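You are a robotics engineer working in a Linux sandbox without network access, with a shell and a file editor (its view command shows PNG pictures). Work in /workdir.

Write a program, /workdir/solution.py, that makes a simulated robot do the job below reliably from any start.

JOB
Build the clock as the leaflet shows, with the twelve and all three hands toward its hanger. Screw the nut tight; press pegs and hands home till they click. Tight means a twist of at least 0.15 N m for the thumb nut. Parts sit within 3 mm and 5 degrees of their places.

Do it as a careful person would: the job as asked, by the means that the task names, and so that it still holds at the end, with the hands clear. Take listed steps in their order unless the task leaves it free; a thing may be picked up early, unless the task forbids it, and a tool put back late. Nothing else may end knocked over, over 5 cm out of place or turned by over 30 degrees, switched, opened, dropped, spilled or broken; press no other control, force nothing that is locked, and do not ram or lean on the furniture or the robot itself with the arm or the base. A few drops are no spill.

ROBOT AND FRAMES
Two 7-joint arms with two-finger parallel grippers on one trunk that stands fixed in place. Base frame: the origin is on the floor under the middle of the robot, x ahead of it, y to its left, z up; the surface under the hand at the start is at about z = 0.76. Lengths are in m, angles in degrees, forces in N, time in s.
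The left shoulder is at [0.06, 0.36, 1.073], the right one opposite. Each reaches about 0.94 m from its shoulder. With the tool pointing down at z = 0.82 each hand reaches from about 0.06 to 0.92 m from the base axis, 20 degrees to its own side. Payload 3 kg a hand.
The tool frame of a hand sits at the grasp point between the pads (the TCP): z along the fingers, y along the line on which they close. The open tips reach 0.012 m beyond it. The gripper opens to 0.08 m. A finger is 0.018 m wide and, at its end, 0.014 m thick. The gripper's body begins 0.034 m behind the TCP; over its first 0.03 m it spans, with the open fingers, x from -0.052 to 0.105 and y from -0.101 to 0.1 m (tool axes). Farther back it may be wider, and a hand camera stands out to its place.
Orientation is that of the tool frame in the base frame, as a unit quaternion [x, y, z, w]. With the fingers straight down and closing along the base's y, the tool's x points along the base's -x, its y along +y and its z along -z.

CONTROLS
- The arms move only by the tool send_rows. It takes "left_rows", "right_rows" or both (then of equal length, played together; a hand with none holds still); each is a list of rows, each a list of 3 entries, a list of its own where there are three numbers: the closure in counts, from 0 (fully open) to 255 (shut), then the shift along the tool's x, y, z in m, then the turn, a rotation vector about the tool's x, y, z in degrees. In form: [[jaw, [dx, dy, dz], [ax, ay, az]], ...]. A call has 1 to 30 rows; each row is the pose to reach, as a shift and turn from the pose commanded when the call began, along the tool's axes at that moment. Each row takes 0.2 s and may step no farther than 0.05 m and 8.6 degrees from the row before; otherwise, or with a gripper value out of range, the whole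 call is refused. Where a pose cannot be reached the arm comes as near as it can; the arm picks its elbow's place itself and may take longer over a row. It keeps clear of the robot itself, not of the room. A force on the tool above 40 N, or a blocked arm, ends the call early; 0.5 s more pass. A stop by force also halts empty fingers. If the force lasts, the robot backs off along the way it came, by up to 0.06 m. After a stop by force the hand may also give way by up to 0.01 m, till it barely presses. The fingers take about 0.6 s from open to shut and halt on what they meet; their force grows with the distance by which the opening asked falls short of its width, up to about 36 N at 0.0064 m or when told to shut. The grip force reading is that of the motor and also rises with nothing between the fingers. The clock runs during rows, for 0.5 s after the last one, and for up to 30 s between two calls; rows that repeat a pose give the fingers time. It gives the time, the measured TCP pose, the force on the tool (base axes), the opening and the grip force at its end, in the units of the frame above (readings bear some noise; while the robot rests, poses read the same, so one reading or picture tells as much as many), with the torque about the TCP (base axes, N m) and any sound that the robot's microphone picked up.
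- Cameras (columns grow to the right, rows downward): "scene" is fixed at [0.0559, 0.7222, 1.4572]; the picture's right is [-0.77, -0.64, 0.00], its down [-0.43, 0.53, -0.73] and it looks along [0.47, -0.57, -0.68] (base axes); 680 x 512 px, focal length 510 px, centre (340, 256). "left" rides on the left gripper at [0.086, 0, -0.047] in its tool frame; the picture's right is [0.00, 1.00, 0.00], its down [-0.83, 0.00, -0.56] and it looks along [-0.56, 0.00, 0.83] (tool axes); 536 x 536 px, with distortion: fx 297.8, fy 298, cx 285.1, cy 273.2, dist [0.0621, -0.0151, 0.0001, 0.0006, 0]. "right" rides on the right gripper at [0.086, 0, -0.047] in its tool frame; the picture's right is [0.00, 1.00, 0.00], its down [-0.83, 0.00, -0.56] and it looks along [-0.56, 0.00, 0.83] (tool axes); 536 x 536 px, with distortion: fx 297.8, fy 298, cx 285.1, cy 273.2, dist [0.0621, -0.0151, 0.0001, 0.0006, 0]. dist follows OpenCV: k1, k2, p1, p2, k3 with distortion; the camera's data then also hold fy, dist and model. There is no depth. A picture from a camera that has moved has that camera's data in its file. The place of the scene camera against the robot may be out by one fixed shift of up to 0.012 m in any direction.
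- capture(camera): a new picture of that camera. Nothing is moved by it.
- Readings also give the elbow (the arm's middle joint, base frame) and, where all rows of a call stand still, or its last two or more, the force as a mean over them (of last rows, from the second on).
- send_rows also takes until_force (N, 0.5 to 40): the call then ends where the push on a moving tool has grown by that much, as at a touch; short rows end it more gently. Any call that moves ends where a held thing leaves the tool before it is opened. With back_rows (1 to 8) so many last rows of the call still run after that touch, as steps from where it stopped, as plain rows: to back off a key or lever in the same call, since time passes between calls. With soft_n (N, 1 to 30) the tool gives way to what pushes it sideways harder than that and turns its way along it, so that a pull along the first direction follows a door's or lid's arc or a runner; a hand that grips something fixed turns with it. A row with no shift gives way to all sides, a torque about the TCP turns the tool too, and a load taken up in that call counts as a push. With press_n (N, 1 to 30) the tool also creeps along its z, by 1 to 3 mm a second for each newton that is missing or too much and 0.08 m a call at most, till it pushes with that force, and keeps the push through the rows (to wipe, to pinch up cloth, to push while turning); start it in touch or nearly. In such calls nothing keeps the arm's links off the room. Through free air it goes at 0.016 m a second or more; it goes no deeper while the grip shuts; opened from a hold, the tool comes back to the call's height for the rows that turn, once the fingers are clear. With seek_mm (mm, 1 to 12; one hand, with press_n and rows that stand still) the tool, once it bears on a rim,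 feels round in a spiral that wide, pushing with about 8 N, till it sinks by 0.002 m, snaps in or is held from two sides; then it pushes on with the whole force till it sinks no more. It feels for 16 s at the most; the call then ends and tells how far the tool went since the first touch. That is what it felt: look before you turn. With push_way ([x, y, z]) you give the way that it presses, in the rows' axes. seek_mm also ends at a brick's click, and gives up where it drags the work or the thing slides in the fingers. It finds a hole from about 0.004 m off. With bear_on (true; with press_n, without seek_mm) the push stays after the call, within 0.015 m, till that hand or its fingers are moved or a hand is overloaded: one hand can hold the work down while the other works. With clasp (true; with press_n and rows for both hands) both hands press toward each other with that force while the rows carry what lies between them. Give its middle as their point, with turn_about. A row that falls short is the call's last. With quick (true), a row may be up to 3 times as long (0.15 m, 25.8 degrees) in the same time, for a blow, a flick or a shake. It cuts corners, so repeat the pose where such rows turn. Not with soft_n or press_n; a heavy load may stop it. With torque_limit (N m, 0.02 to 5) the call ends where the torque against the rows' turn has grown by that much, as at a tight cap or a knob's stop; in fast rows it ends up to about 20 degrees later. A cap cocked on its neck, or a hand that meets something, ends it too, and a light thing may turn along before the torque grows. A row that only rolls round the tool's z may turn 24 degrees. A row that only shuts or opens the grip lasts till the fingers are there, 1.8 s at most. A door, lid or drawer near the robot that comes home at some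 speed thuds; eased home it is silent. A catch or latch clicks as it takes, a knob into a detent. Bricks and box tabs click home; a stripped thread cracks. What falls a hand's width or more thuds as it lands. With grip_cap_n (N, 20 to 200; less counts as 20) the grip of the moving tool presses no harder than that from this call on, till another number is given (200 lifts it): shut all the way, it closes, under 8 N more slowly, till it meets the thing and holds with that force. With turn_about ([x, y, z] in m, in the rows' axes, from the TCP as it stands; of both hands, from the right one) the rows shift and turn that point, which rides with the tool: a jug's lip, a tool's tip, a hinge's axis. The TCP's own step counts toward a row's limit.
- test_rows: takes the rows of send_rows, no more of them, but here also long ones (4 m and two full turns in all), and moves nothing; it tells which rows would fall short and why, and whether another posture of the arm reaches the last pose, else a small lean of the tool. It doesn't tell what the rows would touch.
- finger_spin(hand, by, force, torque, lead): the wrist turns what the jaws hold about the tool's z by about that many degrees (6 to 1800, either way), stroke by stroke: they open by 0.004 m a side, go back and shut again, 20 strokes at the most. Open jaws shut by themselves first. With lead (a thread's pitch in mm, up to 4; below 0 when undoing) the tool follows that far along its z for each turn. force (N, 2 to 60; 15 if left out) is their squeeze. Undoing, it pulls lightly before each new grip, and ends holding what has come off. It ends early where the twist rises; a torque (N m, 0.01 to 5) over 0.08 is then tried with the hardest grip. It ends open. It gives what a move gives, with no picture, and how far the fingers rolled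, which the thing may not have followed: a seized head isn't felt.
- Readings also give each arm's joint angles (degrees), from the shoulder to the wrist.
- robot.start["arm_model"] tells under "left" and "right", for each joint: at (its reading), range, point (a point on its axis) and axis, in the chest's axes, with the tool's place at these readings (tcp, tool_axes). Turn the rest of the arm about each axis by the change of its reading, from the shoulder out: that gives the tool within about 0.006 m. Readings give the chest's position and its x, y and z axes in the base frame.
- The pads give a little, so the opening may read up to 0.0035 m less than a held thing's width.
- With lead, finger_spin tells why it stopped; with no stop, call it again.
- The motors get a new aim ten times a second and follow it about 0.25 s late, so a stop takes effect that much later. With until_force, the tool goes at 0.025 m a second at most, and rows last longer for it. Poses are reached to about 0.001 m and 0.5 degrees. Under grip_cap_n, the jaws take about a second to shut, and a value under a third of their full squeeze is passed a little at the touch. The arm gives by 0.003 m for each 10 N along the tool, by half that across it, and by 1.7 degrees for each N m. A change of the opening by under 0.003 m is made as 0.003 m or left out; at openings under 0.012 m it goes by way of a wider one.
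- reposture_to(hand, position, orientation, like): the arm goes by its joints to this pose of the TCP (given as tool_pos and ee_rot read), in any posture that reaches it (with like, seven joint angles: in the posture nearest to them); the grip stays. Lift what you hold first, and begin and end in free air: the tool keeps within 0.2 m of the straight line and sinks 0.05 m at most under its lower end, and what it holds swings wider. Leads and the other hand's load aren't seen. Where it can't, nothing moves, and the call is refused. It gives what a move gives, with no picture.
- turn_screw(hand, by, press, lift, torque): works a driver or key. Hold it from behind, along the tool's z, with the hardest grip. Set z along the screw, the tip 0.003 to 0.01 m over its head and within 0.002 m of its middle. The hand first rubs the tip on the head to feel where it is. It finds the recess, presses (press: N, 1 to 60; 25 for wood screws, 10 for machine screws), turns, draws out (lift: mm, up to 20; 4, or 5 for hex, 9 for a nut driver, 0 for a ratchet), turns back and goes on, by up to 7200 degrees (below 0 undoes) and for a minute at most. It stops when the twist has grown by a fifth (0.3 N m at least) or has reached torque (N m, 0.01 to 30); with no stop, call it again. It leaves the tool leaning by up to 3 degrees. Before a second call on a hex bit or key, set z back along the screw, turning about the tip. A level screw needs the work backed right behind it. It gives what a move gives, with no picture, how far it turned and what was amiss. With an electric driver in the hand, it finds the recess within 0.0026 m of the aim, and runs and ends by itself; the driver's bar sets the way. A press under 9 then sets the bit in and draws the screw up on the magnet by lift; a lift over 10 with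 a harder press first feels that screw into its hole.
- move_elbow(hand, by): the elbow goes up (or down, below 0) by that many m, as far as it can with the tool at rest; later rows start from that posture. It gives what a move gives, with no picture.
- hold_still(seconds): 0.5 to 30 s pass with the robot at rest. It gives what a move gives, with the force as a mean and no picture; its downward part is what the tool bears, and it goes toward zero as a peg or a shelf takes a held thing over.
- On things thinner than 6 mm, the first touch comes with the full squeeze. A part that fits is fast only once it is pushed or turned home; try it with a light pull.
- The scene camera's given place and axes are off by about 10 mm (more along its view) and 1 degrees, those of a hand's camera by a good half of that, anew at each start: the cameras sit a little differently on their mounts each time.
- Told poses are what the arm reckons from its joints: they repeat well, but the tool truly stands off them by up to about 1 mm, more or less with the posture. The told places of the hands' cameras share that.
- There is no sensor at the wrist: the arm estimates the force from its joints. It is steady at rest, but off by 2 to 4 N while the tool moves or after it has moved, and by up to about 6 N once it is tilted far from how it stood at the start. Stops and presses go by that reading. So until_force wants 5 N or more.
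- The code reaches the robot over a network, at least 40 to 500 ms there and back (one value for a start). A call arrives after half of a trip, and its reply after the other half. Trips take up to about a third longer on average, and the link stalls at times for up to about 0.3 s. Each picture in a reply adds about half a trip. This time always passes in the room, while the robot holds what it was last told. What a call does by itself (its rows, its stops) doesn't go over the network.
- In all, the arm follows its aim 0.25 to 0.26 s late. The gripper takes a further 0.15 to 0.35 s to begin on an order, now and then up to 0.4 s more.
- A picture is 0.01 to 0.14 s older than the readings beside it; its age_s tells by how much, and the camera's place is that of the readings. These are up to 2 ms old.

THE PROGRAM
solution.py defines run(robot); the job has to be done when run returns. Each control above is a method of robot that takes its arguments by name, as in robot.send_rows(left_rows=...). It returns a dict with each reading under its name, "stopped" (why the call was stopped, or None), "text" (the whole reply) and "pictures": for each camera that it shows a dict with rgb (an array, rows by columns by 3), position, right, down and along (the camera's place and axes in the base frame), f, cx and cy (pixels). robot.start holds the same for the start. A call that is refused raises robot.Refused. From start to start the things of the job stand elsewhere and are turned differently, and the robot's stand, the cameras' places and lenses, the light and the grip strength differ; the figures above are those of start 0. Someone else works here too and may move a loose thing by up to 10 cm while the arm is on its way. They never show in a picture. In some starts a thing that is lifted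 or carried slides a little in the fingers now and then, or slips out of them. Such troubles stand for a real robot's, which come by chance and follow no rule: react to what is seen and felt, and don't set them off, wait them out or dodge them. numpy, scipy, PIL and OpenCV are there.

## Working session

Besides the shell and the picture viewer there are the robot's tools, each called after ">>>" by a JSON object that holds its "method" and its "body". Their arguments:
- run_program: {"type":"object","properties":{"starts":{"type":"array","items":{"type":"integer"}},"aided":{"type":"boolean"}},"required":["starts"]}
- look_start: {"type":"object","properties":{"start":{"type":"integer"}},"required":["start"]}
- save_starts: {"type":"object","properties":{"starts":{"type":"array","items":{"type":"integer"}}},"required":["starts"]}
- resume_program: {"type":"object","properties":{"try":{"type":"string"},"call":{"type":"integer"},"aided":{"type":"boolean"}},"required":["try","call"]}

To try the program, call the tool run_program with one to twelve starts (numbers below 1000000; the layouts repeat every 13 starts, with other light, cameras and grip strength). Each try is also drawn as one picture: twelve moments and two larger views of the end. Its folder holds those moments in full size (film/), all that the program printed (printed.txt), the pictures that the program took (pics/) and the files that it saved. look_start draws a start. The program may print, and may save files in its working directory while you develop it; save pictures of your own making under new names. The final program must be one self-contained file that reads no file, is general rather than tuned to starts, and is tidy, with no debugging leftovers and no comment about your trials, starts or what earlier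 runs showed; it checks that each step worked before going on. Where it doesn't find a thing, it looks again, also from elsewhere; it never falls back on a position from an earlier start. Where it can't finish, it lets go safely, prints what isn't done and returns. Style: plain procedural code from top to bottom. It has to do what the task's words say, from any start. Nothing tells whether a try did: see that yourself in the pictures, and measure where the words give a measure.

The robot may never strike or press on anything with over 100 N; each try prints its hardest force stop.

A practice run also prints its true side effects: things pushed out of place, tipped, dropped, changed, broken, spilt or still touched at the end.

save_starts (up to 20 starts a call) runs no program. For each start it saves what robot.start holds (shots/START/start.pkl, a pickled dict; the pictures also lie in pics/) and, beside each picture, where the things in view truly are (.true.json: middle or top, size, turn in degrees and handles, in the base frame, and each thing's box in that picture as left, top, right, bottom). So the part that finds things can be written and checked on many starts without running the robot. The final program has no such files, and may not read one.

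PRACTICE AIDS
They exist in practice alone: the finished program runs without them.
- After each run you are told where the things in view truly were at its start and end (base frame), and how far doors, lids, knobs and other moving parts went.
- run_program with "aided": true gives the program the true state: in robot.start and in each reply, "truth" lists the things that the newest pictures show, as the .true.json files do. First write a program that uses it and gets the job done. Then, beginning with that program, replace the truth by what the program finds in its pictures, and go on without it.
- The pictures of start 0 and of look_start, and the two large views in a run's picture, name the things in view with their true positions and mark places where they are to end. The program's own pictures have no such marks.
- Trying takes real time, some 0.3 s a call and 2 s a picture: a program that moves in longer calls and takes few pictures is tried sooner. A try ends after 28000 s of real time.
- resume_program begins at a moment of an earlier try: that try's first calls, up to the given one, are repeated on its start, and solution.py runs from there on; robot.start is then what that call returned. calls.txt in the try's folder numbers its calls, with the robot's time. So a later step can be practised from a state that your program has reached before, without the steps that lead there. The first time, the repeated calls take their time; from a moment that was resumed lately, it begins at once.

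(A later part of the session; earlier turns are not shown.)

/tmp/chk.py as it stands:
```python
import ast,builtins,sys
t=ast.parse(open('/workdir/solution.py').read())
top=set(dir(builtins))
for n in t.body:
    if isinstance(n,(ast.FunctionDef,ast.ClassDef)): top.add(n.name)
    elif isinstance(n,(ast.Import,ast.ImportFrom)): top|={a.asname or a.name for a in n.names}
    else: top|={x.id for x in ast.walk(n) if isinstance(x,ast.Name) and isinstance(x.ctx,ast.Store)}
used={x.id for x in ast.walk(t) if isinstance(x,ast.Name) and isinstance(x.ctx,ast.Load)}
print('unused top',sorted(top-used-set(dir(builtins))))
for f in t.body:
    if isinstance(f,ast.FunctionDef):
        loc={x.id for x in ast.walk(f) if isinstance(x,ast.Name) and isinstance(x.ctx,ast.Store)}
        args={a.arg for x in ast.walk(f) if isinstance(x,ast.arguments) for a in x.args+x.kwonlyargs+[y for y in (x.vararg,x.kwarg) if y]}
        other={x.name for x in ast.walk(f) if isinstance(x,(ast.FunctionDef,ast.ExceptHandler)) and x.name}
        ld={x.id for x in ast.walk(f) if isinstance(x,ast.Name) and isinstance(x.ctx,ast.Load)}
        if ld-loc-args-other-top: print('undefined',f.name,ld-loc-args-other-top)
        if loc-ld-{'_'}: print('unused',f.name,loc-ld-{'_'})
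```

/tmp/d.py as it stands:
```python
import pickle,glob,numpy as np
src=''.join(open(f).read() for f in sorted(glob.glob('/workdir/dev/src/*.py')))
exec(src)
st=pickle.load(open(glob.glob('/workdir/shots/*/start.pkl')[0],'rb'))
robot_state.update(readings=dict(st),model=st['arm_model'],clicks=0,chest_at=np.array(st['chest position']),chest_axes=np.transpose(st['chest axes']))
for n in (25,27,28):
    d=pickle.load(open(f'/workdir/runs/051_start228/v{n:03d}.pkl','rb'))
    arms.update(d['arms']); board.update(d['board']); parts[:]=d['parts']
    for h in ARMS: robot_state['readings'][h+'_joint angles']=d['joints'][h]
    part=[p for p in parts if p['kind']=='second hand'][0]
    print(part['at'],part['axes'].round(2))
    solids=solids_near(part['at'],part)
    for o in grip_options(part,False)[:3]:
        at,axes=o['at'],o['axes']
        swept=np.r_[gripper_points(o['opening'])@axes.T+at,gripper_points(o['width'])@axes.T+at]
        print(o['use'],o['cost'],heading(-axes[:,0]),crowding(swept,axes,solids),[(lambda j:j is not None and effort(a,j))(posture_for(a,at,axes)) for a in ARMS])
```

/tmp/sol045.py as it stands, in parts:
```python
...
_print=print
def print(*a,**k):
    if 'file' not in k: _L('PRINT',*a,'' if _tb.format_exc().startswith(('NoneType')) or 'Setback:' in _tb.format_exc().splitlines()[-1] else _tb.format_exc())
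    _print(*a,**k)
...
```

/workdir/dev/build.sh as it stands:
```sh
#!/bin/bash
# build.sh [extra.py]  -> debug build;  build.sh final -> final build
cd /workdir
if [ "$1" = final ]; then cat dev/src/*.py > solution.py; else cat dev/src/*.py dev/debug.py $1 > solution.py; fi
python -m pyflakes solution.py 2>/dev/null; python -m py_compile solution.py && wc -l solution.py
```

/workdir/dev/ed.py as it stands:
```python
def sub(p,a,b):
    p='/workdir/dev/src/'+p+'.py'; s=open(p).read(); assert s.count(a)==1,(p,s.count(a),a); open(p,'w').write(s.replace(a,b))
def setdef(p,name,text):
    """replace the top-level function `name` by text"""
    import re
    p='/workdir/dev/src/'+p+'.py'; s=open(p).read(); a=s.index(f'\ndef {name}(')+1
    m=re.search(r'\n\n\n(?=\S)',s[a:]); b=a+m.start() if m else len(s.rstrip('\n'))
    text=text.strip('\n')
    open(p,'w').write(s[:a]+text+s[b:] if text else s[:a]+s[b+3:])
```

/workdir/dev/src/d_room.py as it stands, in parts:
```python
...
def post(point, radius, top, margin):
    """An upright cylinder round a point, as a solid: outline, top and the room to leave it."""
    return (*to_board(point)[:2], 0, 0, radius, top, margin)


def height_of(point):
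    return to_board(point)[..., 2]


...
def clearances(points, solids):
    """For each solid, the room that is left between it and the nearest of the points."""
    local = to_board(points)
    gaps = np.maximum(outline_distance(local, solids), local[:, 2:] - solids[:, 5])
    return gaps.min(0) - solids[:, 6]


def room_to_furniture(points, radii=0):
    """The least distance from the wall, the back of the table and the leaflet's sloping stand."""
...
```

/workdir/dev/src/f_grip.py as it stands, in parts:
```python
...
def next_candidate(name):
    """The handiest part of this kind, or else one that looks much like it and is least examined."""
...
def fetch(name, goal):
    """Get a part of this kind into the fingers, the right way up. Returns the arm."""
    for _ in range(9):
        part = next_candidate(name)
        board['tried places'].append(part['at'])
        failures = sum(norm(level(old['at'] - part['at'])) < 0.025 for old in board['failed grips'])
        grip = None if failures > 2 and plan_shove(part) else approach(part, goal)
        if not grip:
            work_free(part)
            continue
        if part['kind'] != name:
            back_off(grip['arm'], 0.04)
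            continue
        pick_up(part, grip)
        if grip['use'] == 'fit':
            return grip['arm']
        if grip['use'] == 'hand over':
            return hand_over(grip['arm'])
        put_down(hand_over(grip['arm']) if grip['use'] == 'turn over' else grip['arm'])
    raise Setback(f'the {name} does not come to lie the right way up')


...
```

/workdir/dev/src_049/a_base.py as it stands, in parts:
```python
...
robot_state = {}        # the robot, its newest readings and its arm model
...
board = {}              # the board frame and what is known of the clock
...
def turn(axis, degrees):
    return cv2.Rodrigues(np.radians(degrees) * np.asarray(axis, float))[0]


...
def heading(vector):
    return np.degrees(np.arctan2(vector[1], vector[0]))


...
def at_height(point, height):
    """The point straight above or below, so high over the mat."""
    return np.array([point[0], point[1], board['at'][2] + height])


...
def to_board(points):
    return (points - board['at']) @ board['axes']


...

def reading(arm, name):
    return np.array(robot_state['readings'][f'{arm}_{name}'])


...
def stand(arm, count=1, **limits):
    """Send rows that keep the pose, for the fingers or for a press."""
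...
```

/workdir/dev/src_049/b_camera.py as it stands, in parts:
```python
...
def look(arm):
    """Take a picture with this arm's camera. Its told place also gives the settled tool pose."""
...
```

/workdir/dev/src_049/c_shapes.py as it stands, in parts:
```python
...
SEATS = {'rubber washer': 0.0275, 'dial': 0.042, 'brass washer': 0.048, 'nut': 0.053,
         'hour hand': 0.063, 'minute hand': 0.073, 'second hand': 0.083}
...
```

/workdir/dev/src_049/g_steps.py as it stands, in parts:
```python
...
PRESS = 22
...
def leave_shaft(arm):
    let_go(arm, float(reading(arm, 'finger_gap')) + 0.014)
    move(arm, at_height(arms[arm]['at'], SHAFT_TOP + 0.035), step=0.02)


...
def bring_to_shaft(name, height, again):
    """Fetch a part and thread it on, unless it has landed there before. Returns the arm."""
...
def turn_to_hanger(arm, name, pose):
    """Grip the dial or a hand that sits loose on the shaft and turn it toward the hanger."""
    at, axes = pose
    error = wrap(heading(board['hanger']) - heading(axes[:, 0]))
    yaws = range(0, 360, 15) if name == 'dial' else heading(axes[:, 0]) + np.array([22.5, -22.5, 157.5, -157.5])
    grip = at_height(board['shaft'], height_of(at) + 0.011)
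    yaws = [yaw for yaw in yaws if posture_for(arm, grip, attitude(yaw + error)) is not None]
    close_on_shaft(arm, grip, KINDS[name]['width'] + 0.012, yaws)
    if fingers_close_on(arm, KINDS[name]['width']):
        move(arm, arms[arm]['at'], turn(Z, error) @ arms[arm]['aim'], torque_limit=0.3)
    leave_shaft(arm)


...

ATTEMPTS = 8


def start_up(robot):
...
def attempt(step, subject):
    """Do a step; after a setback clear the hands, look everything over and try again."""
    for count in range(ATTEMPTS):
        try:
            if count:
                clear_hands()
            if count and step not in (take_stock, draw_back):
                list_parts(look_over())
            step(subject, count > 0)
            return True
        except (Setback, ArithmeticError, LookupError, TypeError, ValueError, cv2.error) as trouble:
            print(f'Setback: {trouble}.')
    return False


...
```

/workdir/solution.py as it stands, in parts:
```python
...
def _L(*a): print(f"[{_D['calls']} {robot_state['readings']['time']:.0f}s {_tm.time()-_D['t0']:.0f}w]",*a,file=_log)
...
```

```bash
cd /workdir; cat >> /tmp/d.py <<'EOF'
r=clearances(swept,solids); print(r.shape, r.min(), room_to_furniture(swept)); print((r*1000).round(1) if r.ndim==1 else r.min(0)); print(solids.round(3)); print(to_board(at), height_of(swept).min(), height_of(part['at']))
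EOF
python /tmp/d.py | tail -22;  grep -n -A14 "^def room_to_furniture\|^def clearances" dev/src/d_room.py
```

```text
stand up 0.9199999999999999 10.962575623531713 inf [np.float64(2.480543650526821), np.float64(0.5999047785331033)]
(17,) -0.0023133800965919674 0.2271570591452
[14.   5.  39.5 19.8 22.8 -0.3 -0.1  0.2 -2.3  1.2  7.9 14.9 19.9 21.7
 28.7 31.9 34.7]
[[ 0.772  0.612  1.     1.     0.    -0.009  0.001]
 [-0.045  0.225  0.165  0.42   0.     0.     0.001]
 [-0.039  0.566  0.     0.     0.095  0.009  0.001]
 [-0.06   0.225  0.     0.     0.092  0.029  0.003]
 [-0.06   0.325  0.03   0.007  0.     0.026  0.003]
 [-0.128  0.438  0.     0.     0.002  0.011  0.001]
 [-0.129  0.442  0.     0.     0.002  0.011  0.001]
 [-0.13   0.446  0.     0.     0.002  0.011  0.001]
 [-0.131  0.452  0.     0.     0.004  0.013  0.001]
 [-0.132  0.459  0.     0.     0.004  0.013  0.001]
 [-0.134  0.466  0.     0.     0.004  0.013  0.001]
 [-0.135  0.473  0.     0.     0.004  0.013  0.001]
 [-0.136  0.479  0.     0.     0.004  0.013  0.001]
 [-0.138  0.486  0.     0.     0.004  0.013  0.001]
 [-0.139  0.493  0.     0.     0.004  0.013  0.001]
 [-0.14   0.5    0.     0.     0.004  0.013  0.001]
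 [-0.142  0.507  0.     0.     0.004  0.013  0.001]]
[-0.13760421  0.42626451  0.01784744] 0.005847436162909836 0.008347436162909894
90:def clearances(points, solids):
91-    """For each solid, the room that is left between it and the nearest of the points."""
92-    local = to_board(points)
93-    gaps = np.maximum(outline_distance(local, solids), local[:, 2:] - solids[:, 5])
94-    return gaps.min(0) - solids[:, 6]
95-
96-
97:def room_to_furniture(points, radii=0):
98-    """The least distance from the wall, the back of the table and the leaflet's sloping stand."""
99-    local = to_board(points)
100-    x, y, z = local.T
101-    wall, shelf = outline_distance(local, [WALL, SHELF]).T
102-    leaflet = np.max([0.085 - y, 0.81 * (0.15 - x) + 0.58 * (z - TABLE_TOP), z - 0.27], axis=0)
103-    return np.min(np.min([wall - 0.02, np.maximum(shelf, z - 0.3), leaflet], axis=0) - radii)
104-
105-
106-def ground_height(point):
107-    solids = np.array(supports())
108-    under = outline_distance(to_board(point), solids) < 0
109-    return solids[under, 5].max(initial=TABLE_TOP)
110-
111-
```

```bash
cd /workdir; grep -n -A22 "^def obstacles" dev/src/d_room.py; grep -n -A16 "^def part_solids" dev/src/d_room.py
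```

```text
62:def obstacles(target=None):
63-    """All solids on the board but for the body of the part that is to be gripped."""
64-    shaft = board['shaft']
65-    solids = supports(target) + [(*spot, 0, 0, 0.006, POST_TOP + 0.008, 0.001) for spot in POSTS]
66-    solids += [post(shaft, 0.092, CASE_RIM, 0.003), post(shaft, 0.012, SHAFT_TOP, 0.005)]
67-    x, y, _ = to_board(shaft)
68-    for dx, dy in ((0.1, 0), (-0.1, 0), (0, 0.1), (0, -0.1)):       # the chocks round the case
69-        solids.append((x + dx, y + dy, 0.007 if dx else 0.03, 0.007 if dy else 0.03, 0, HANGER_TOP, 0.003))
70-    solids.append(post(shaft + 0.113 * board['hanger'], 0.019, HANGER_TOP, 0.002))
71-    if 'face' in board:
72-        solids.append(post(shaft, 0.021, THREAD_TOP, 0.002))
73-        solids += [post(hole_at(hour), 0.007, DIAL_FACE + 0.012, 0.0015) for hour in board['pegs']]
74-    for part in parts:
75-        solids += part_solids(part, part is not target)
76-    return np.array(solids)
77-
78-
79-def hole_at(hour):
80-    return board['face'] + turn(Z, board['twelve']) @ DIAL_HOLES[hour % 12]
81-
82-
83-def outline_distance(local, solids):
84-    """For each point of the board frame and each solid, the level distance from its outline."""
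44:def part_solids(part, with_body=True):
45-    kind, at, axes = KINDS[part['kind']], part['at'], part['axes']
46-    upright = abs(axes[2, 2]) > 0.8
47-    solids = []
48-    if with_body:
49-        radius = kind['width'] / 2 + (0 if upright else 0.0015)
50-        top = height_of(at) + (kind['height'] if upright else kind['width']) / 2
51-        solids.append(post(at, radius, top, 0.001))
52-        if 'peg' in part['kind']:
53-            stem = at - 0.0105 * axes[:, 2]
54-            solids.append(post(stem, 0.004, height_of(stem) + 0.003, 0.001))
55-    if part['kind'] in POINTERS:
56-        for distance in np.r_[0.01, 0.014, 0.018, np.arange(0.024, reach_of(kind['shape']), 0.007)]:
57-            spot, half = at + axes @ [distance, 0, 0.0005 - kind['height'] / 2], 0.002 if distance < 0.02 else 0.004
58-            solids.append(post(spot, half, height_of(spot) + (0.0005 if upright else half), 0.0008))
59-    return solids
60-
```

```bash
cd /workdir/dev; cat > /tmp/e.py <<'EOF'
import sys; sys.path.insert(0,'/workdir/dev')
from ed import *
sub('d_room','''            solids.append(post(spot, half, height_of(spot) + (0.0005 if upright else half), 0.0008))''',
'''            radius, rise = (half, 0.0005) if upright else (0.001, half)
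            solids.append(post(spot, radius, height_of(spot) + rise, 0.0008))''')
sub('g_steps','''    grip = at_height(board['shaft'], height_of(at) + 0.011)
    yaws = [yaw''','''    # With the minute hand, the fingers take in the hour hand's hub and square it too, should it have given way.
    grip = at_height(board['shaft'], SEATS['hour hand'] + 0.012 if name == 'minute hand' else height_of(at) + 0.011)
    yaws = [yaw''')
sub('g_steps','ATTEMPTS = 8\n','ATTEMPTS, PATIENCE = 8, 700     # a step is given up after so many tries or seconds\n')
sub('g_steps','''    for count in range(ATTEMPTS):
        try:
''','''    robot_state['give up at'] = robot_state['readings']['time'] + PATIENCE
    for count in range(ATTEMPTS):
        if overdue():
            break
        try:
''')
sub('a_base','''def reading(arm, name):''','''def overdue():
    return robot_state['readings']['time'] > robot_state['give up at']


def reading(arm, name):''')
sub('f_grip','''    for _ in range(9):
        part = next_candidate(name)
''','''    for _ in range(9):
        if overdue():
            break
        part = next_candidate(name)
''')
EOF
python /tmp/e.py; python /tmp/d.py | grep "stand up" | head -4
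cat > t52.py <<'EOF'

def _stage(robot):
    start_up(robot)
    attempt(take_stock,None)
    side=[p for p in parts if p['kind']=='second hand' and abs(p['axes'][2,2])<0.75]
    if side:
        try:
            _pd=globals()['put_down']; cnt=[0]
            def pd(arm):
                if cnt[0]>=2: raise KeyError('enough')
                look(arm); _pd(arm); cnt[0]+=1
            globals()['put_down']=pd
            arm=fetch('second hand',board['shaft'])
            _print('FETCHED after',cnt[0],'put-downs')
        except Exception as e: _print('ENDED',repr(e))
        return
    name='hour hand'
    arm=bring_to_shaft(name,SEATS[name]+0.001,False)
    stand(arm,8,press_n=PRESS); leave_shaft(arm)
    true=board['hanger']; board['hanger']=turn(Z,7)@true
    name='minute hand'
    arm=bring_to_shaft(name,SEATS[name]+0.003,False); leave_shaft(arm); look(arm)
    board['hanger']=true
    _print('clicks',robot_state['clicks'])
    turn_to_hanger(arm,name,(at_height(board['shaft'],SEATS[name]+0.002),turn(Z,heading(true)+7)))
    look(arm)
def run(robot):
    try: _stage(robot)
    except Exception: _print(_tb.format_exc()[-1200:])
    raise SystemError('staged test only')
EOF
cd ..; dev/build.sh dev/t52.py
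```

```text
stand up 0.0 5.912840593232917 1.1239063826758724 [False, np.float64(0.5998745754191526)]
stand up 0.5200000000000004 5.912840593232917 1.1239063826758724 [False, np.float64(0.5998743620015847)]
stand up 0.9199999999999999 5.912840593232917 1.1239063826758724 [False, np.float64(0.5998742003154158)]
stand up 0.0 6.5682797699486795 4.304178687806541 [np.float64(2.5044770608731795), np.float64(0.5497798550534767)]
2610 solution.py
```

>>> {"method": "run_program", "body": {"starts": [228,233], "aided": true}}

```text
start 228: the program crashed; ended at 151 s after 73 calls; force stops 0; side effects: clock second is still touched; picture: runs/052_start228/film.png
truly, at the start (base frame, m): rubber washer middle [0.645, -0.27, 0.779], turned -90.0 degrees; clock dial middle [0.591, 0.441, 0.778], turned -7.0 degrees; brass washer middle [0.585, -0.27, 0.779], turned -90.0 degrees; thumb nut middle [0.506, -0.327, 0.77], turned 106.0 degrees; gold hour peg middle [0.428, -0.177, 0.776], turned 151.0 degrees; gold hour peg middle [0.722, -0.075, 0.776], turned 39.0 degrees; red hour peg middle [0.553, -0.126, 0.776], turned 104.0 degrees; gold hour peg middle [0.477, -0.145, 0.776], turned 177.0 degrees; gold hour peg middle [0.658, -0.335, 0.769], turned -77.0 degrees; red hour peg middle [0.734, -0.317, 0.776], turned 68.0 degrees; gold hour peg middle [0.63, -0.147, 0.781], turned -90.0 degrees; gold hour peg middle [0.586, -0.103, 0.781], turned -90.0 degrees; red hour peg middle [0.769, 0.119, 0.767], turned 47.0 degrees; gold hour peg middle [0.566, -0.36, 0.767], turned 142.0 degrees; gold hour peg middle [0.437, -0.235, 0.776], turned 95.0 degrees; red hour peg middle [0.783, -0.132, 0.767], turned 172.0 degrees
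truly, at the end (base frame, m): rubber washer middle [0.645, -0.27, 0.779], turned -90.0 degrees; clock dial middle [0.591, 0.441, 0.778], turned -7.0 degrees; brass washer middle [0.585, -0.27, 0.779], turned -90.0 degrees; thumb nut middle [0.506, -0.327, 0.77], turned 106.0 degrees; gold hour peg middle [0.424, -0.175, 0.776], turned 152.0 degrees; gold hour peg middle [0.725, -0.072, 0.776], turned 45.0 degrees; red hour peg middle [0.552, -0.122, 0.776], turned 106.0 degrees; gold hour peg middle [0.473, -0.145, 0.776], turned -178.0 degrees; gold hour peg middle [0.658, -0.335, 0.769], turned -77.0 degrees; red hour peg middle [0.735, -0.314, 0.776], turned 70.0 degrees; gold hour peg middle [0.63, -0.147, 0.781], turned -90.0 degrees; gold hour peg middle [0.586, -0.103, 0.781], turned -90.0 degrees; red hour peg middle [0.769, 0.119, 0.767], turned 47.0 degrees; gold hour peg middle [0.566, -0.36, 0.767], turned 142.0 degrees; gold hour peg middle [0.441, -0.232, 0.776], turned 33.0 degrees; red hour peg middle [0.783, -0.132, 0.767], turned 172.0 degrees
FETCHED after 1 put-downs
Traceback (most recent call last):
  File "solution.py", line 2610, in run
    raise SystemError('staged test only')
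SystemError: staged test only

start 233: the program crashed; ended at 187 s after 103 calls; force stops 0; side effects: none; picture: runs/052_start233/film.png
truly, at the start (base frame, m): rubber washer middle [0.545, -0.37, 0.779], turned -90.0 degrees; clock dial middle [0.552, 0.344, 0.778], turned -79.0 degrees; brass washer middle [0.485, -0.37, 0.779], turned -90.0 degrees; thumb nut middle [0.594, -0.343, 0.773], turned 160.0 degrees; gold hour peg middle [0.486, -0.159, 0.781], turned -90.0 degrees; gold hour peg middle [0.606, -0.191, 0.776], turned -8.0 degrees; red hour peg middle [0.346, 0.032, 0.776], turned 125.0 degrees; gold hour peg middle [0.486, -0.247, 0.781], turned -90.0 degrees; gold hour peg middle [0.514, -0.463, 0.767], turned -178.0 degrees; red hour peg middle [0.379, -0.36, 0.776], turned 111.0 degrees; gold hour peg middle [0.328, -0.283, 0.776], turned 93.0 degrees; gold hour peg middle [0.486, -0.203, 0.781], turned -90.0 degrees; red hour peg middle [0.703, -0.192, 0.767], turned 112.0 degrees; gold hour peg middle [0.623, -0.413, 0.776], turned 80.0 degrees; gold hour peg middle [0.53, -0.159, 0.781], turned -90.0 degrees; red hour peg middle [0.635, -0.105, 0.776], turned 12.0 degrees
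truly, at the end (base frame, m): clock dial middle [0.552, 0.344, 0.778], turned -79.0 degrees; brass washer middle [0.485, -0.37, 0.779], turned -90.0 degrees; gold hour peg middle [0.486, -0.159, 0.781], turned -90.0 degrees; gold hour peg middle [0.606, -0.191, 0.776], turned -8.0 degrees; red hour peg middle [0.346, 0.032, 0.776], turned 125.0 degrees; gold hour peg middle [0.486, -0.247, 0.781], turned -90.0 degrees; gold hour peg middle [0.514, -0.463, 0.767], turned -178.0 degrees; red hour peg middle [0.379, -0.36, 0.776], turned 111.0 degrees; gold hour peg middle [0.328, -0.283, 0.776], turned 93.0 degrees; gold hour peg middle [0.486, -0.203, 0.781], turned -90.0 degrees; red hour peg middle [0.703, -0.192, 0.767], turned 112.0 degrees; red hour peg middle [0.635, -0.105, 0.776], turned 12.0 degrees; hour hand middle [0.491, 0.001, 0.832], turned -90.0 degrees; minute hand middle [0.506, -0.001, 0.84], turned -92.0 degrees; second hand middle [0.398, 0.306, 0.774], turned -151.0 degrees; clock case middle [0.488, 0.0, 0.81], turned -90.0 degrees
clicks 1
Traceback (most recent call last):
  File "solution.py", line 2610, in run
    raise SystemError('staged test only')
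SystemError: staged test only
```

```bash
cd /workdir; dev/build.sh final; python /tmp/chk.py; awk 'length>120' solution.py; grep -c "_L(\|_stage\|pickle" solution.py; cp solution.py dev/solution_053.py
```

```text
2499 solution.py
unused top ['run']
0
```

>>> {"method": "run_program", "body": {"starts": [236,237,238,239,240,241,242,243,244,245]}}

```text
start 236: the program ran to its end; ended at 1177 s after 639 calls; force stops 0; side effects: none; picture: runs/053_start236/film.png
truly, at the start (base frame, m): rubber washer middle [0.645, -0.32, 0.779], turned -90.0 degrees; clock dial middle [0.621, 0.331, 0.778], turned -178.0 degrees; brass washer middle [0.585, -0.32, 0.779], turned -90.0 degrees; thumb nut middle [0.535, -0.277, 0.773], turned 80.0 degrees; gold hour peg middle [0.53, -0.201, 0.776], turned 52.0 degrees; gold hour peg middle [0.775, -0.329, 0.767], turned 66.0 degrees; red hour peg middle [0.63, -0.153, 0.781], turned -90.0 degrees; gold hour peg middle [0.586, -0.197, 0.781], turned -90.0 degrees; gold hour peg middle [0.696, -0.264, 0.776], turned -69.0 degrees; red hour peg middle [0.524, -0.321, 0.776], turned 127.0 degrees; gold hour peg middle [0.63, -0.197, 0.781], turned -90.0 degrees; gold hour peg middle [0.424, -0.002, 0.776], turned 144.0 degrees; red hour peg middle [0.773, -0.244, 0.767], turned 34.0 degrees; gold hour peg middle [0.675, -0.37, 0.776], turned 154.0 degrees; gold hour peg middle [0.609, 0.166, 0.776], turned 12.0 degrees; red hour peg middle [0.788, -0.137, 0.767], turned -8.0 degrees
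truly, at the end (base frame, m): clock dial middle [0.573, 0.05, 0.807], turned -90.0 degrees; thumb nut middle [0.572, 0.05, 0.822], turned -164.0 degrees; gold hour peg middle [0.636, 0.086, 0.808], turned 149.0 degrees; gold hour peg middle [0.511, 0.014, 0.808], turned -29.0 degrees; red hour peg middle [0.645, 0.05, 0.808], turned -104.0 degrees; gold hour peg middle [0.537, -0.012, 0.808], turned -135.0 degrees; gold hour peg middle [0.537, 0.112, 0.808], turned -120.0 degrees; red hour peg middle [0.573, -0.022, 0.808], turned -136.0 degrees; gold hour peg middle [0.609, -0.013, 0.808], turned -105.0 degrees; gold hour peg middle [0.635, 0.014, 0.809], turned 137.0 degrees; red hour peg middle [0.573, 0.122, 0.809], turned -79.0 degrees; gold hour peg middle [0.511, 0.086, 0.808], turned -74.0 degrees; gold hour peg middle [0.609, 0.112, 0.808], turned -164.0 degrees; red hour peg middle [0.501, 0.05, 0.808], turned -135.0 degrees; hour hand middle [0.594, 0.05, 0.832], turned -89.0 degrees; minute hand middle [0.609, 0.051, 0.842], turned -89.0 degrees
The clock is built.

start 237: the program ran to its end; ended at 1388 s after 823 calls; force stops 0; side effects: none; picture: runs/053_start237/film.png
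truly, at the start (base frame, m): rubber washer middle [0.645, -0.27, 0.779], turned -90.0 degrees; clock dial middle [0.639, 0.42, 0.778], turned -19.0 degrees; brass washer middle [0.585, -0.27, 0.779], turned -90.0 degrees; thumb nut middle [0.738, -0.249, 0.773], turned -29.0 degrees; gold hour peg middle [0.422, 0.019, 0.776], turned 92.0 degrees; gold hour peg middle [0.741, 0.112, 0.776], turned -58.0 degrees; red hour peg middle [0.46, -0.144, 0.776], turned 141.0 degrees; gold hour peg middle [0.548, -0.141, 0.776], turned -28.0 degrees; gold hour peg middle [0.537, -0.316, 0.776], turned 116.0 degrees; red hour peg middle [0.623, -0.226, 0.776], turned 158.0 degrees; gold hour peg middle [0.63, -0.147, 0.781], turned -90.0 degrees; gold hour peg middle [0.586, -0.103, 0.781], turned -90.0 degrees; red hour peg middle [0.713, -0.02, 0.776], turned -69.0 degrees; gold hour peg middle [0.484, -0.277, 0.776], turned 95.0 degrees; gold hour peg middle [0.427, -0.174, 0.776], turned -105.0 degrees; red hour peg middle [0.716, -0.155, 0.776], turned -3.0 degrees
truly, at the end (base frame, m): clock dial middle [0.569, 0.1, 0.807], turned -90.0 degrees; thumb nut middle [0.57, 0.1, 0.822], turned 85.0 degrees; gold hour peg middle [0.507, 0.136, 0.808], turned -15.0 degrees; gold hour peg middle [0.632, 0.137, 0.809], turned 28.0 degrees; red hour peg middle [0.641, 0.1, 0.808], turned -150.0 degrees; gold hour peg middle [0.605, 0.163, 0.808], turned 165.0 degrees; gold hour peg middle [0.533, 0.038, 0.808], turned -108.0 degrees; red hour peg middle [0.569, 0.172, 0.808], turned 75.0 degrees; gold hour peg middle [0.605, 0.038, 0.808], turned -75.0 degrees; red hour peg middle [0.497, 0.1, 0.809], turned -75.0 degrees; gold hour peg middle [0.507, 0.064, 0.809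], turned -61.0 degrees; gold hour peg middle [0.533, 0.163, 0.808], turned -151.0 degrees; red hour peg middle [0.569, 0.028, 0.808], turned -136.0 degrees; hour hand middle [0.591, 0.1, 0.832], turned -88.0 degrees; minute hand middle [0.606, 0.1, 0.842], turned -90.0 degrees; second hand middle [0.608, 0.101, 0.852], turned -89.0 degrees
Setback: the red peg slipped out of the fingers.
Setback: the fingers did not close on the gold peg.
The clock is built.

start 238: the program ran to its end; ended at 1322 s after 726 calls; force stops 0; side effects: none; picture: runs/053_start238/film.png
truly, at the start (base frame, m): rubber washer middle [0.495, -0.37, 0.779], turned -90.0 degrees; clock dial middle [0.497, 0.313, 0.778], turned 174.0 degrees; brass washer middle [0.435, -0.37, 0.779], turned -90.0 degrees; thumb nut middle [0.305, -0.304, 0.773], turned 158.0 degrees; gold hour peg middle [0.406, -0.218, 0.776], turned -141.0 degrees; gold hour peg middle [0.636, -0.128, 0.767], turned 177.0 degrees; red hour peg middle [0.48, -0.203, 0.781], turned -90.0 degrees; gold hour peg middle [0.321, -0.258, 0.776], turned 148.0 degrees; gold hour peg middle [0.48, -0.428, 0.767], turned -18.0 degrees; red hour peg middle [0.417, -0.435, 0.767], turned -111.0 degrees; gold hour peg middle [0.26, -0.13, 0.767], turned 154.0 degrees; gold hour peg middle [0.292, 0.045, 0.776], turned 148.0 degrees; red hour peg middle [0.579, -0.173, 0.776], turned 149.0 degrees; gold hour peg middle [0.531, -0.455, 0.767], turned 93.0 degrees; gold hour peg middle [0.48, -0.159, 0.781], turned -90.0 degrees; red hour peg middle [0.633, -0.162, 0.767], turned -125.0 degrees
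truly, at the end (base frame, m): clock dial middle [0.424, 0.0, 0.807], turned -90.0 degrees; thumb nut middle [0.423, 0.0, 0.822], turned -173.0 degrees; gold hour peg middle [0.388, 0.062, 0.808], turned -32.0 degrees; gold hour peg middle [0.46, -0.062, 0.808], turned 151.0 degrees; red hour peg middle [0.496, 0.0, 0.808], turned -45.0 degrees; gold hour peg middle [0.361, 0.036, 0.808], turned 162.0 degrees; gold hour peg middle [0.46, 0.063, 0.808], turned -105.0 degrees; red hour peg middle [0.352, 0.0, 0.808], turned -104.0 degrees; gold hour peg middle [0.486, -0.036, 0.808], turned 76.0 degrees; gold hour peg middle [0.486, 0.036, 0.808], turned -153.0 degrees; red hour peg middle [0.424, -0.072, 0.808], turned -75.0 degrees; gold hour peg middle [0.388, -0.062, 0.808], turned 133.0 degrees; gold hour peg middle [0.362, -0.036, 0.808], turned -30.0 degrees; red hour peg middle [0.424, 0.072, 0.808], turned -164.0 degrees; hour hand middle [0.444, 0.0, 0.832], turned -90.0 degrees; minute hand middle [0.459, 0.0, 0.842], turned -89.0 degrees
The clock is built.

start 239: the program ran to its end; ended at 1105 s after 670 calls; force stops 0; side effects: none; picture: runs/053_start239/film.png
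truly, at the start (base frame, m): rubber washer middle [0.645, -0.27, 0.779], turned -90.0 degrees; clock dial middle [0.625, 0.335, 0.778], turned 50.0 degrees; brass washer middle [0.585, -0.27, 0.779], turned -90.0 degrees; thumb nut middle [0.588, -0.415, 0.764], turned -21.0 degrees; gold hour peg middle [0.411, 0.114, 0.767], turned 128.0 degrees; gold hour peg middle [0.759, -0.171, 0.767], turned -8.0 degrees; red hour peg middle [0.534, -0.158, 0.776], turned -2.0 degrees; gold hour peg middle [0.431, -0.19, 0.776], turned 14.0 degrees; gold hour peg middle [0.537, -0.267, 0.776], turned -110.0 degrees; red hour peg middle [0.722, -0.269, 0.776], turned 7.0 degrees; gold hour peg middle [0.538, -0.129, 0.776], turned 58.0 degrees; gold hour peg middle [0.586, -0.103, 0.781], turned -90.0 degrees; red hour peg middle [0.728, 0.062, 0.776], turned 55.0 degrees; gold hour peg middle [0.61, -0.229, 0.776], turned 17.0 degrees; gold hour peg middle [0.425, -0.075, 0.776], turned -42.0 degrees; red hour peg middle [0.795, -0.303, 0.767], turned -58.0 degrees
truly, at the end (base frame, m): clock dial middle [0.569, 0.1, 0.807], turned -90.0 degrees; thumb nut middle [0.569, 0.099, 0.822], turned 125.0 degrees; gold hour peg middle [0.632, 0.136, 0.808], turned 121.0 degrees; gold hour peg middle [0.605, 0.162, 0.808], turned 166.0 degrees; red hour peg middle [0.569, 0.172, 0.809], turned -79.0 degrees; gold hour peg middle [0.507, 0.064, 0.808], turned 179.0 degrees; gold hour peg middle [0.605, 0.037, 0.808], turned -120.0 degrees; red hour peg middle [0.497, 0.1, 0.808], turned -105.0 degrees; gold hour peg middle [0.533, 0.162, 0.808], turned -91.0 degrees; gold hour peg middle [0.631, 0.064, 0.808], turned -60.0 degrees; gold hour peg middle [0.533, 0.038,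 0.808], turned -103.0 degrees; gold hour peg middle [0.507, 0.136, 0.808], turned 76.0 degrees; red hour peg middle [0.569, 0.028, 0.808], turned -136.0 degrees; hour hand middle [0.59, 0.099, 0.832], turned -91.0 degrees; minute hand middle [0.605, 0.099, 0.842], turned -90.0 degrees; second hand middle [0.608, 0.099, 0.852], turned -90.0 degrees
The clock is built.

start 240: the program ran to its end; ended at 993 s after 591 calls; force stops 0; side effects: none; picture: runs/053_start240/film.png
truly, at the start (base frame, m): rubber washer middle [0.645, -0.27, 0.779], turned -90.0 degrees; clock dial middle [0.638, 0.389, 0.778], turned -101.0 degrees; brass washer middle [0.585, -0.27, 0.779], turned -90.0 degrees; thumb nut middle [0.674, -0.36, 0.764], turned 114.0 degrees; gold hour peg middle [0.542, -0.139, 0.776], turned 168.0 degrees; gold hour peg middle [0.78, -0.216, 0.767], turned -3.0 degrees; red hour peg middle [0.63, -0.103, 0.781], turned -90.0 degrees; gold hour peg middle [0.586, -0.147, 0.781], turned -90.0 degrees; gold hour peg middle [0.536, -0.215, 0.776], turned -175.0 degrees; red hour peg middle [0.488, -0.276, 0.776], turned 180.0 degrees; gold hour peg middle [0.63, -0.147, 0.781], turned -90.0 degrees; gold hour peg middle [0.467, -0.136, 0.776], turned -164.0 degrees; red hour peg middle [0.729, 0.124, 0.776], turned 167.0 degrees; gold hour peg middle [0.568, -0.37, 0.767], turned 20.0 degrees; gold hour peg middle [0.63, -0.059, 0.781], turned -90.0 degrees; red hour peg middle [0.771, -0.079, 0.767], turned 145.0 degrees
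truly, at the end (base frame, m): clock dial middle [0.571, 0.101, 0.807], turned -91.0 degrees; thumb nut middle [0.571, 0.1, 0.822], turned -89.0 degrees; gold hour peg middle [0.608, 0.163, 0.808], turned -132.0 degrees; gold hour peg middle [0.509, 0.065, 0.808], turned 150.0 degrees; red hour peg middle [0.643, 0.1, 0.808], turned -45.0 degrees; gold hour peg middle [0.535, 0.039, 0.808], turned 14.0 degrees; gold hour peg middle [0.536, 0.163, 0.808], turned -64.0 degrees; red hour peg middle [0.499, 0.102, 0.808], turned -168.0 degrees; gold hour peg middle [0.607, 0.038, 0.808], turned -74.0 degrees; gold hour peg middle [0.634, 0.136, 0.808], turned -148.0 degrees; red hour peg middle [0.572, 0.173, 0.808], turned 152.0 degrees; gold hour peg middle [0.509, 0.137, 0.808], turned -48.0 degrees; gold hour peg middle [0.633, 0.064, 0.809], turned -91.0 degrees; red hour peg middle [0.57, 0.029, 0.808], turned -132.0 degrees; hour hand middle [0.592, 0.101, 0.832], turned -89.0 degrees; minute hand middle [0.607, 0.1, 0.842], turned -90.0 degrees
The clock is built.

start 241: the program ran to its end; ended at 1240 s after 734 calls; force stops 0; side effects: none; picture: runs/053_start241/film.png
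truly, at the start (base frame, m): rubber washer middle [0.645, -0.27, 0.779], turned -90.0 degrees; clock dial middle [0.591, 0.441, 0.778], turned -7.0 degrees; brass washer middle [0.585, -0.27, 0.779], turned -90.0 degrees; thumb nut middle [0.506, -0.327, 0.77], turned 106.0 degrees; gold hour peg middle [0.428, -0.177, 0.776], turned 151.0 degrees; gold hour peg middle [0.722, -0.075, 0.776], turned 39.0 degrees; red hour peg middle [0.553, -0.126, 0.776], turned 104.0 degrees; gold hour peg middle [0.477, -0.145, 0.776], turned 177.0 degrees; gold hour peg middle [0.658, -0.335, 0.769], turned -77.0 degrees; red hour peg middle [0.734, -0.317, 0.776], turned 68.0 degrees; gold hour peg middle [0.63, -0.147, 0.781], turned -90.0 degrees; gold hour peg middle [0.586, -0.103, 0.781], turned -90.0 degrees; red hour peg middle [0.769, 0.119, 0.767], turned 47.0 degrees; gold hour peg middle [0.566, -0.36, 0.767], turned 142.0 degrees; gold hour peg middle [0.437, -0.235, 0.776], turned 95.0 degrees; red hour peg middle [0.783, -0.132, 0.767], turned 172.0 degrees
truly, at the end (base frame, m): clock dial middle [0.573, 0.101, 0.807], turned -89.0 degrees; thumb nut middle [0.573, 0.1, 0.822], turned -96.0 degrees; gold hour peg middle [0.538, 0.038, 0.808], turned 166.0 degrees; gold hour peg middle [0.537, 0.163, 0.809], turned 120.0 degrees; red hour peg middle [0.572, 0.173, 0.808], turned -165.0 degrees; gold hour peg middle [0.609, 0.039, 0.809], turned -75.0 degrees; gold hour peg middle [0.636, 0.065, 0.808], turned -40.0 degrees; red hour peg middle [0.501, 0.1, 0.808], turned -47.0 degrees; gold hour peg middle [0.51, 0.136, 0.809], turned -74.0 degrees; gold hour peg middle [0.511, 0.064, 0.808], turned -60.0 degrees; red hour peg middle [0.574, 0.029,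 0.808], turned -15.0 degrees; hour hand middle [0.594, 0.099, 0.832], turned -92.0 degrees; minute hand middle [0.609, 0.099, 0.842], turned -91.0 degrees; second hand middle [0.612, 0.099, 0.852], turned -91.0 degrees; clock case middle [0.592, 0.1, 0.81], turned -90.0 degrees; clock work board middle [0.585, 0.1, 0.777], turned -90.0 degrees
The clock is built.

start 242: the program ran to its end; ended at 1155 s after 699 calls; force stops 0; side effects: none; picture: runs/053_start242/film.png
truly, at the start (base frame, m): rubber washer middle [0.645, -0.27, 0.779], turned -90.0 degrees; clock dial middle [0.625, 0.335, 0.778], turned 50.0 degrees; brass washer middle [0.585, -0.27, 0.779], turned -90.0 degrees; thumb nut middle [0.524, -0.305, 0.773], turned 90.0 degrees; gold hour peg middle [0.586, -0.059, 0.781], turned -90.0 degrees; gold hour peg middle [0.784, -0.115, 0.767], turned -178.0 degrees; red hour peg middle [0.432, -0.203, 0.776], turned 99.0 degrees; gold hour peg middle [0.425, -0.152, 0.776], turned 37.0 degrees; gold hour peg middle [0.725, -0.206, 0.776], turned 108.0 degrees; red hour peg middle [0.559, -0.357, 0.767], turned 100.0 degrees; gold hour peg middle [0.63, -0.147, 0.781], turned -90.0 degrees; gold hour peg middle [0.472, -0.16, 0.776], turned 132.0 degrees; red hour peg middle [0.684, -0.022, 0.776], turned -179.0 degrees; gold hour peg middle [0.599, -0.366, 0.767], turned -126.0 degrees; gold hour peg middle [0.402, -0.066, 0.767], turned -176.0 degrees; red hour peg middle [0.764, -0.062, 0.767], turned 21.0 degrees
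truly, at the end (base frame, m): clock dial middle [0.574, 0.101, 0.807], turned -91.0 degrees; thumb nut middle [0.573, 0.1, 0.822], turned 128.0 degrees; gold hour peg middle [0.608, 0.038, 0.808], turned -150.0 degrees; gold hour peg middle [0.637, 0.136, 0.808], turned -59.0 degrees; red hour peg middle [0.502, 0.102, 0.808], turned 165.0 degrees; gold hour peg middle [0.512, 0.138, 0.808], turned -104.0 degrees; gold hour peg middle [0.611, 0.163, 0.808], turned 166.0 degrees; red hour peg middle [0.575, 0.173, 0.809], turned -45.0 degrees; gold hour peg middle [0.537, 0.039, 0.809], turned -16.0 degrees; gold hour peg middle [0.539, 0.164, 0.808], turned -64.0 degrees; red hour peg middle [0.572, 0.029, 0.809], turned 165.0 degrees; gold hour peg middle [0.511, 0.066, 0.808], turned 163.0 degrees; gold hour peg middle [0.635, 0.064, 0.809], turned 148.0 degrees; red hour peg middle [0.646, 0.1, 0.808], turned -104.0 degrees; hour hand middle [0.594, 0.1, 0.832], turned -90.0 degrees; minute hand middle [0.609, 0.1, 0.842], turned -90.0 degrees
truly, parts that move: drying box door turns from 0 (shut) to 110 (open) degrees: 0 at the start, 0 to 0 on the way, 0 at the end
The clock is built.

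start 243: the program ran to its end; ended at 1143 s after 722 calls; force stops 0; side effects: none; picture: runs/053_start243/film.png
truly, at the start (base frame, m): rubber washer middle [0.645, -0.27, 0.779], turned -90.0 degrees; clock dial middle [0.625, 0.335, 0.778], turned 50.0 degrees; brass washer middle [0.585, -0.27, 0.779], turned -90.0 degrees; thumb nut middle [0.488, -0.294, 0.773], turned 88.0 degrees; gold hour peg middle [0.434, 0.151, 0.776], turned 90.0 degrees; gold hour peg middle [0.736, 0.105, 0.776], turned -67.0 degrees; red hour peg middle [0.548, -0.151, 0.776], turned -130.0 degrees; gold hour peg middle [0.586, -0.147, 0.781], turned -90.0 degrees; gold hour peg middle [0.714, -0.193, 0.776], turned -85.0 degrees; red hour peg middle [0.705, -0.281, 0.776], turned 18.0 degrees; gold hour peg middle [0.47, -0.15, 0.776], turned 168.0 degrees; gold hour peg middle [0.406, 0.078, 0.767], turned 75.0 degrees; red hour peg middle [0.769, -0.13, 0.767], turned -126.0 degrees; gold hour peg middle [0.569, -0.233, 0.776], turned -178.0 degrees; gold hour peg middle [0.657, -0.029, 0.776], turned -91.0 degrees; red hour peg middle [0.785, -0.063, 0.767], turned 105.0 degrees
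truly, at the end (base frame, m): clock dial middle [0.572, 0.101, 0.807], turned -91.0 degrees; thumb nut middle [0.572, 0.1, 0.822], turned 127.0 degrees; gold hour peg middle [0.609, 0.163, 0.808], turned 176.0 degrees; gold hour peg middle [0.635, 0.136, 0.808], turned -150.0 degrees; red hour peg middle [0.573, 0.173, 0.808], turned -46.0 degrees; gold hour peg middle [0.607, 0.038, 0.808], turned -106.0 degrees; gold hour peg middle [0.509, 0.066, 0.808], turned -91.0 degrees; red hour peg middle [0.644, 0.1, 0.808], turned 166.0 degrees; gold hour peg middle [0.537, 0.164, 0.808], turned -61.0 degrees; gold hour peg middle [0.634, 0.064, 0.808], turned -16.0 degrees; red hour peg middle [0.571, 0.029, 0.808], turned -135.0 degrees; gold hour peg middle [0.535, 0.039, 0.808], turned -76.0 degrees; gold hour peg middle [0.51, 0.138, 0.808], turned 162.0 degrees; red hour peg middle [0.5, 0.102, 0.808], turned -138.0 degrees; hour hand middle [0.594, 0.1, 0.832], turned -90.0 degrees; minute hand middle [0.609, 0.1, 0.842], turned -91.0 degrees
The clock is built.

start 244: the program ran to its end; ended at 1261 s after 670 calls; force stops 0; side effects: none; picture: runs/053_start244/film.png
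truly, at the start (base frame, m): rubber washer middle [0.595, -0.32, 0.779], turned -90.0 degrees; clock dial middle [0.575, 0.285, 0.778], turned 50.0 degrees; brass washer middle [0.535, -0.32, 0.779], turned -90.0 degrees; thumb nut middle [0.48, -0.28, 0.773], turned -75.0 degrees; gold hour peg middle [0.536, -0.109, 0.781], turned -90.0 degrees; gold hour peg middle [0.716, -0.202, 0.767], turned 22.0 degrees; red hour peg middle [0.58, -0.153, 0.781], turned -90.0 degrees; gold hour peg middle [0.383, -0.279, 0.776], turned -29.0 degrees; gold hour peg middle [0.534, -0.28, 0.776], turned 87.0 degrees; red hour peg middle [0.664, -0.239, 0.776], turned 21.0 degrees; gold hour peg middle [0.58, -0.197, 0.781], turned -90.0 degrees; gold hour peg middle [0.359, -0.063, 0.767], turned -114.0 degrees; red hour peg middle [0.674, 0.024, 0.776], turned 134.0 degrees; gold hour peg middle [0.581, -0.389, 0.769], turned -93.0 degrees; gold hour peg middle [0.58, -0.109, 0.781], turned -90.0 degrees; red hour peg middle [0.739, -0.252, 0.767], turned 86.0 degrees
truly, at the end (base frame, m): clock dial middle [0.523, 0.05, 0.807], turned -90.0 degrees; thumb nut middle [0.523, 0.05, 0.822], turned -5.0 degrees; gold hour peg middle [0.461, 0.014, 0.808], turned -121.0 degrees; gold hour peg middle [0.487, 0.112, 0.808], turned -149.0 degrees; red hour peg middle [0.595, 0.05, 0.808], turned -44.0 degrees; gold hour peg middle [0.559, 0.112, 0.808], turned 167.0 degrees; gold hour peg middle [0.461, 0.086, 0.808], turned -104.0 degrees; red hour peg middle [0.523, 0.122, 0.808], turned -134.0 degrees; gold hour peg middle [0.559, -0.012, 0.808], turned -74.0 degrees; gold hour peg middle [0.585, 0.014, 0.808], turned 138.0 degrees; red hour peg middle [0.523, -0.022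, 0.809], turned -160.0 degrees; gold hour peg middle [0.585, 0.086, 0.809], turned 86.0 degrees; gold hour peg middle [0.487, -0.012, 0.809], turned 0.0 degrees; red hour peg middle [0.451, 0.05, 0.808], turned -135.0 degrees; hour hand middle [0.544, 0.049, 0.832], turned -91.0 degrees; minute hand middle [0.559, 0.051, 0.842], turned -87.0 degrees
Setback: the gold peg slipped out of the fingers.
The clock is built.

start 245: the program ran to its end; ended at 1559 s after 812 calls; force stops 0; side effects: none; picture: runs/053_start245/film.png
truly, at the start (base frame, m): rubber washer middle [0.645, -0.27, 0.779], turned -90.0 degrees; clock dial middle [0.597, 0.353, 0.778], turned 98.0 degrees; brass washer middle [0.585, -0.27, 0.779], turned -90.0 degrees; thumb nut middle [0.646, -0.316, 0.773], turned -69.0 degrees; gold hour peg middle [0.405, 0.154, 0.767], turned 178.0 degrees; gold hour peg middle [0.794, -0.035, 0.767], turned -95.0 degrees; red hour peg middle [0.521, 0.216, 0.776], turned 49.0 degrees; gold hour peg middle [0.487, -0.145, 0.776], turned 45.0 degrees; gold hour peg middle [0.452, -0.256, 0.776], turned 101.0 degrees; red hour peg middle [0.731, -0.361, 0.767], turned -36.0 degrees; gold hour peg middle [0.546, -0.131, 0.776], turned 114.0 degrees; gold hour peg middle [0.586, -0.103, 0.781], turned -90.0 degrees; red hour peg middle [0.718, -0.078, 0.776], turned 85.0 degrees; gold hour peg middle [0.594, -0.318, 0.776], turned 113.0 degrees; gold hour peg middle [0.63, -0.059, 0.781], turned -90.0 degrees; red hour peg middle [0.736, -0.125, 0.776], turned 91.0 degrees
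truly, at the end (base frame, m): clock dial middle [0.571, 0.1, 0.807], turned -90.0 degrees; thumb nut middle [0.571, 0.099, 0.822], turned -4.0 degrees; gold hour peg middle [0.508, 0.135, 0.808], turned 45.0 degrees; gold hour peg middle [0.633, 0.136, 0.808], turned -62.0 degrees; red hour peg middle [0.571, 0.172, 0.808], turned -106.0 degrees; gold hour peg middle [0.607, 0.162, 0.808], turned -135.0 degrees; gold hour peg middle [0.535, 0.162, 0.808], turned -62.0 degrees; red hour peg middle [0.643, 0.1, 0.808], turned 124.0 degrees; gold hour peg middle [0.535, 0.037, 0.808], turned -165.0 degrees; gold hour peg middle [0.607, 0.038, 0.808], turned -90.0 degrees; red hour peg middle [0.499, 0.099, 0.808], turned 164.0 degrees; gold hour peg middle [0.509, 0.063, 0.808], turned 149.0 degrees; gold hour peg middle [0.633, 0.064, 0.808], turned -60.0 degrees; red hour peg middle [0.571, 0.028, 0.808], turned -106.0 degrees; hour hand middle [0.592, 0.1, 0.832], turned -88.0 degrees; minute hand middle [0.607, 0.1, 0.842], turned -89.0 degrees
Setback: the red peg slipped out of the fingers.
Setback: the red peg slipped out of the fingers.
Setback: the fingers did not close on the minute hand.
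The clock is built.
```

```bash
cd /workdir; cmp solution.py dev/solution_053.py && echo same; python - <<'EOF'
import glob,cv2,numpy as np
ims=[]
for s in range(236,246):
    f=sorted(glob.glob(f'runs/053_start{s}/pics/*.png'),key=lambda p:int(p.split('/')[-1].split('_')[0]))[-2]
    im=cv2.resize(cv2.imread(f),(400,400),interpolation=cv2.INTER_AREA); cv2.putText(im,str(s),(5,22),0,0.7,(0,0,255),2); ims.append(im)
cv2.imwrite('/tmp/o.png',np.vstack([np.hstack(ims[:5]),np.hstack(ims[5:])]))
EOF
```

```text
same
```

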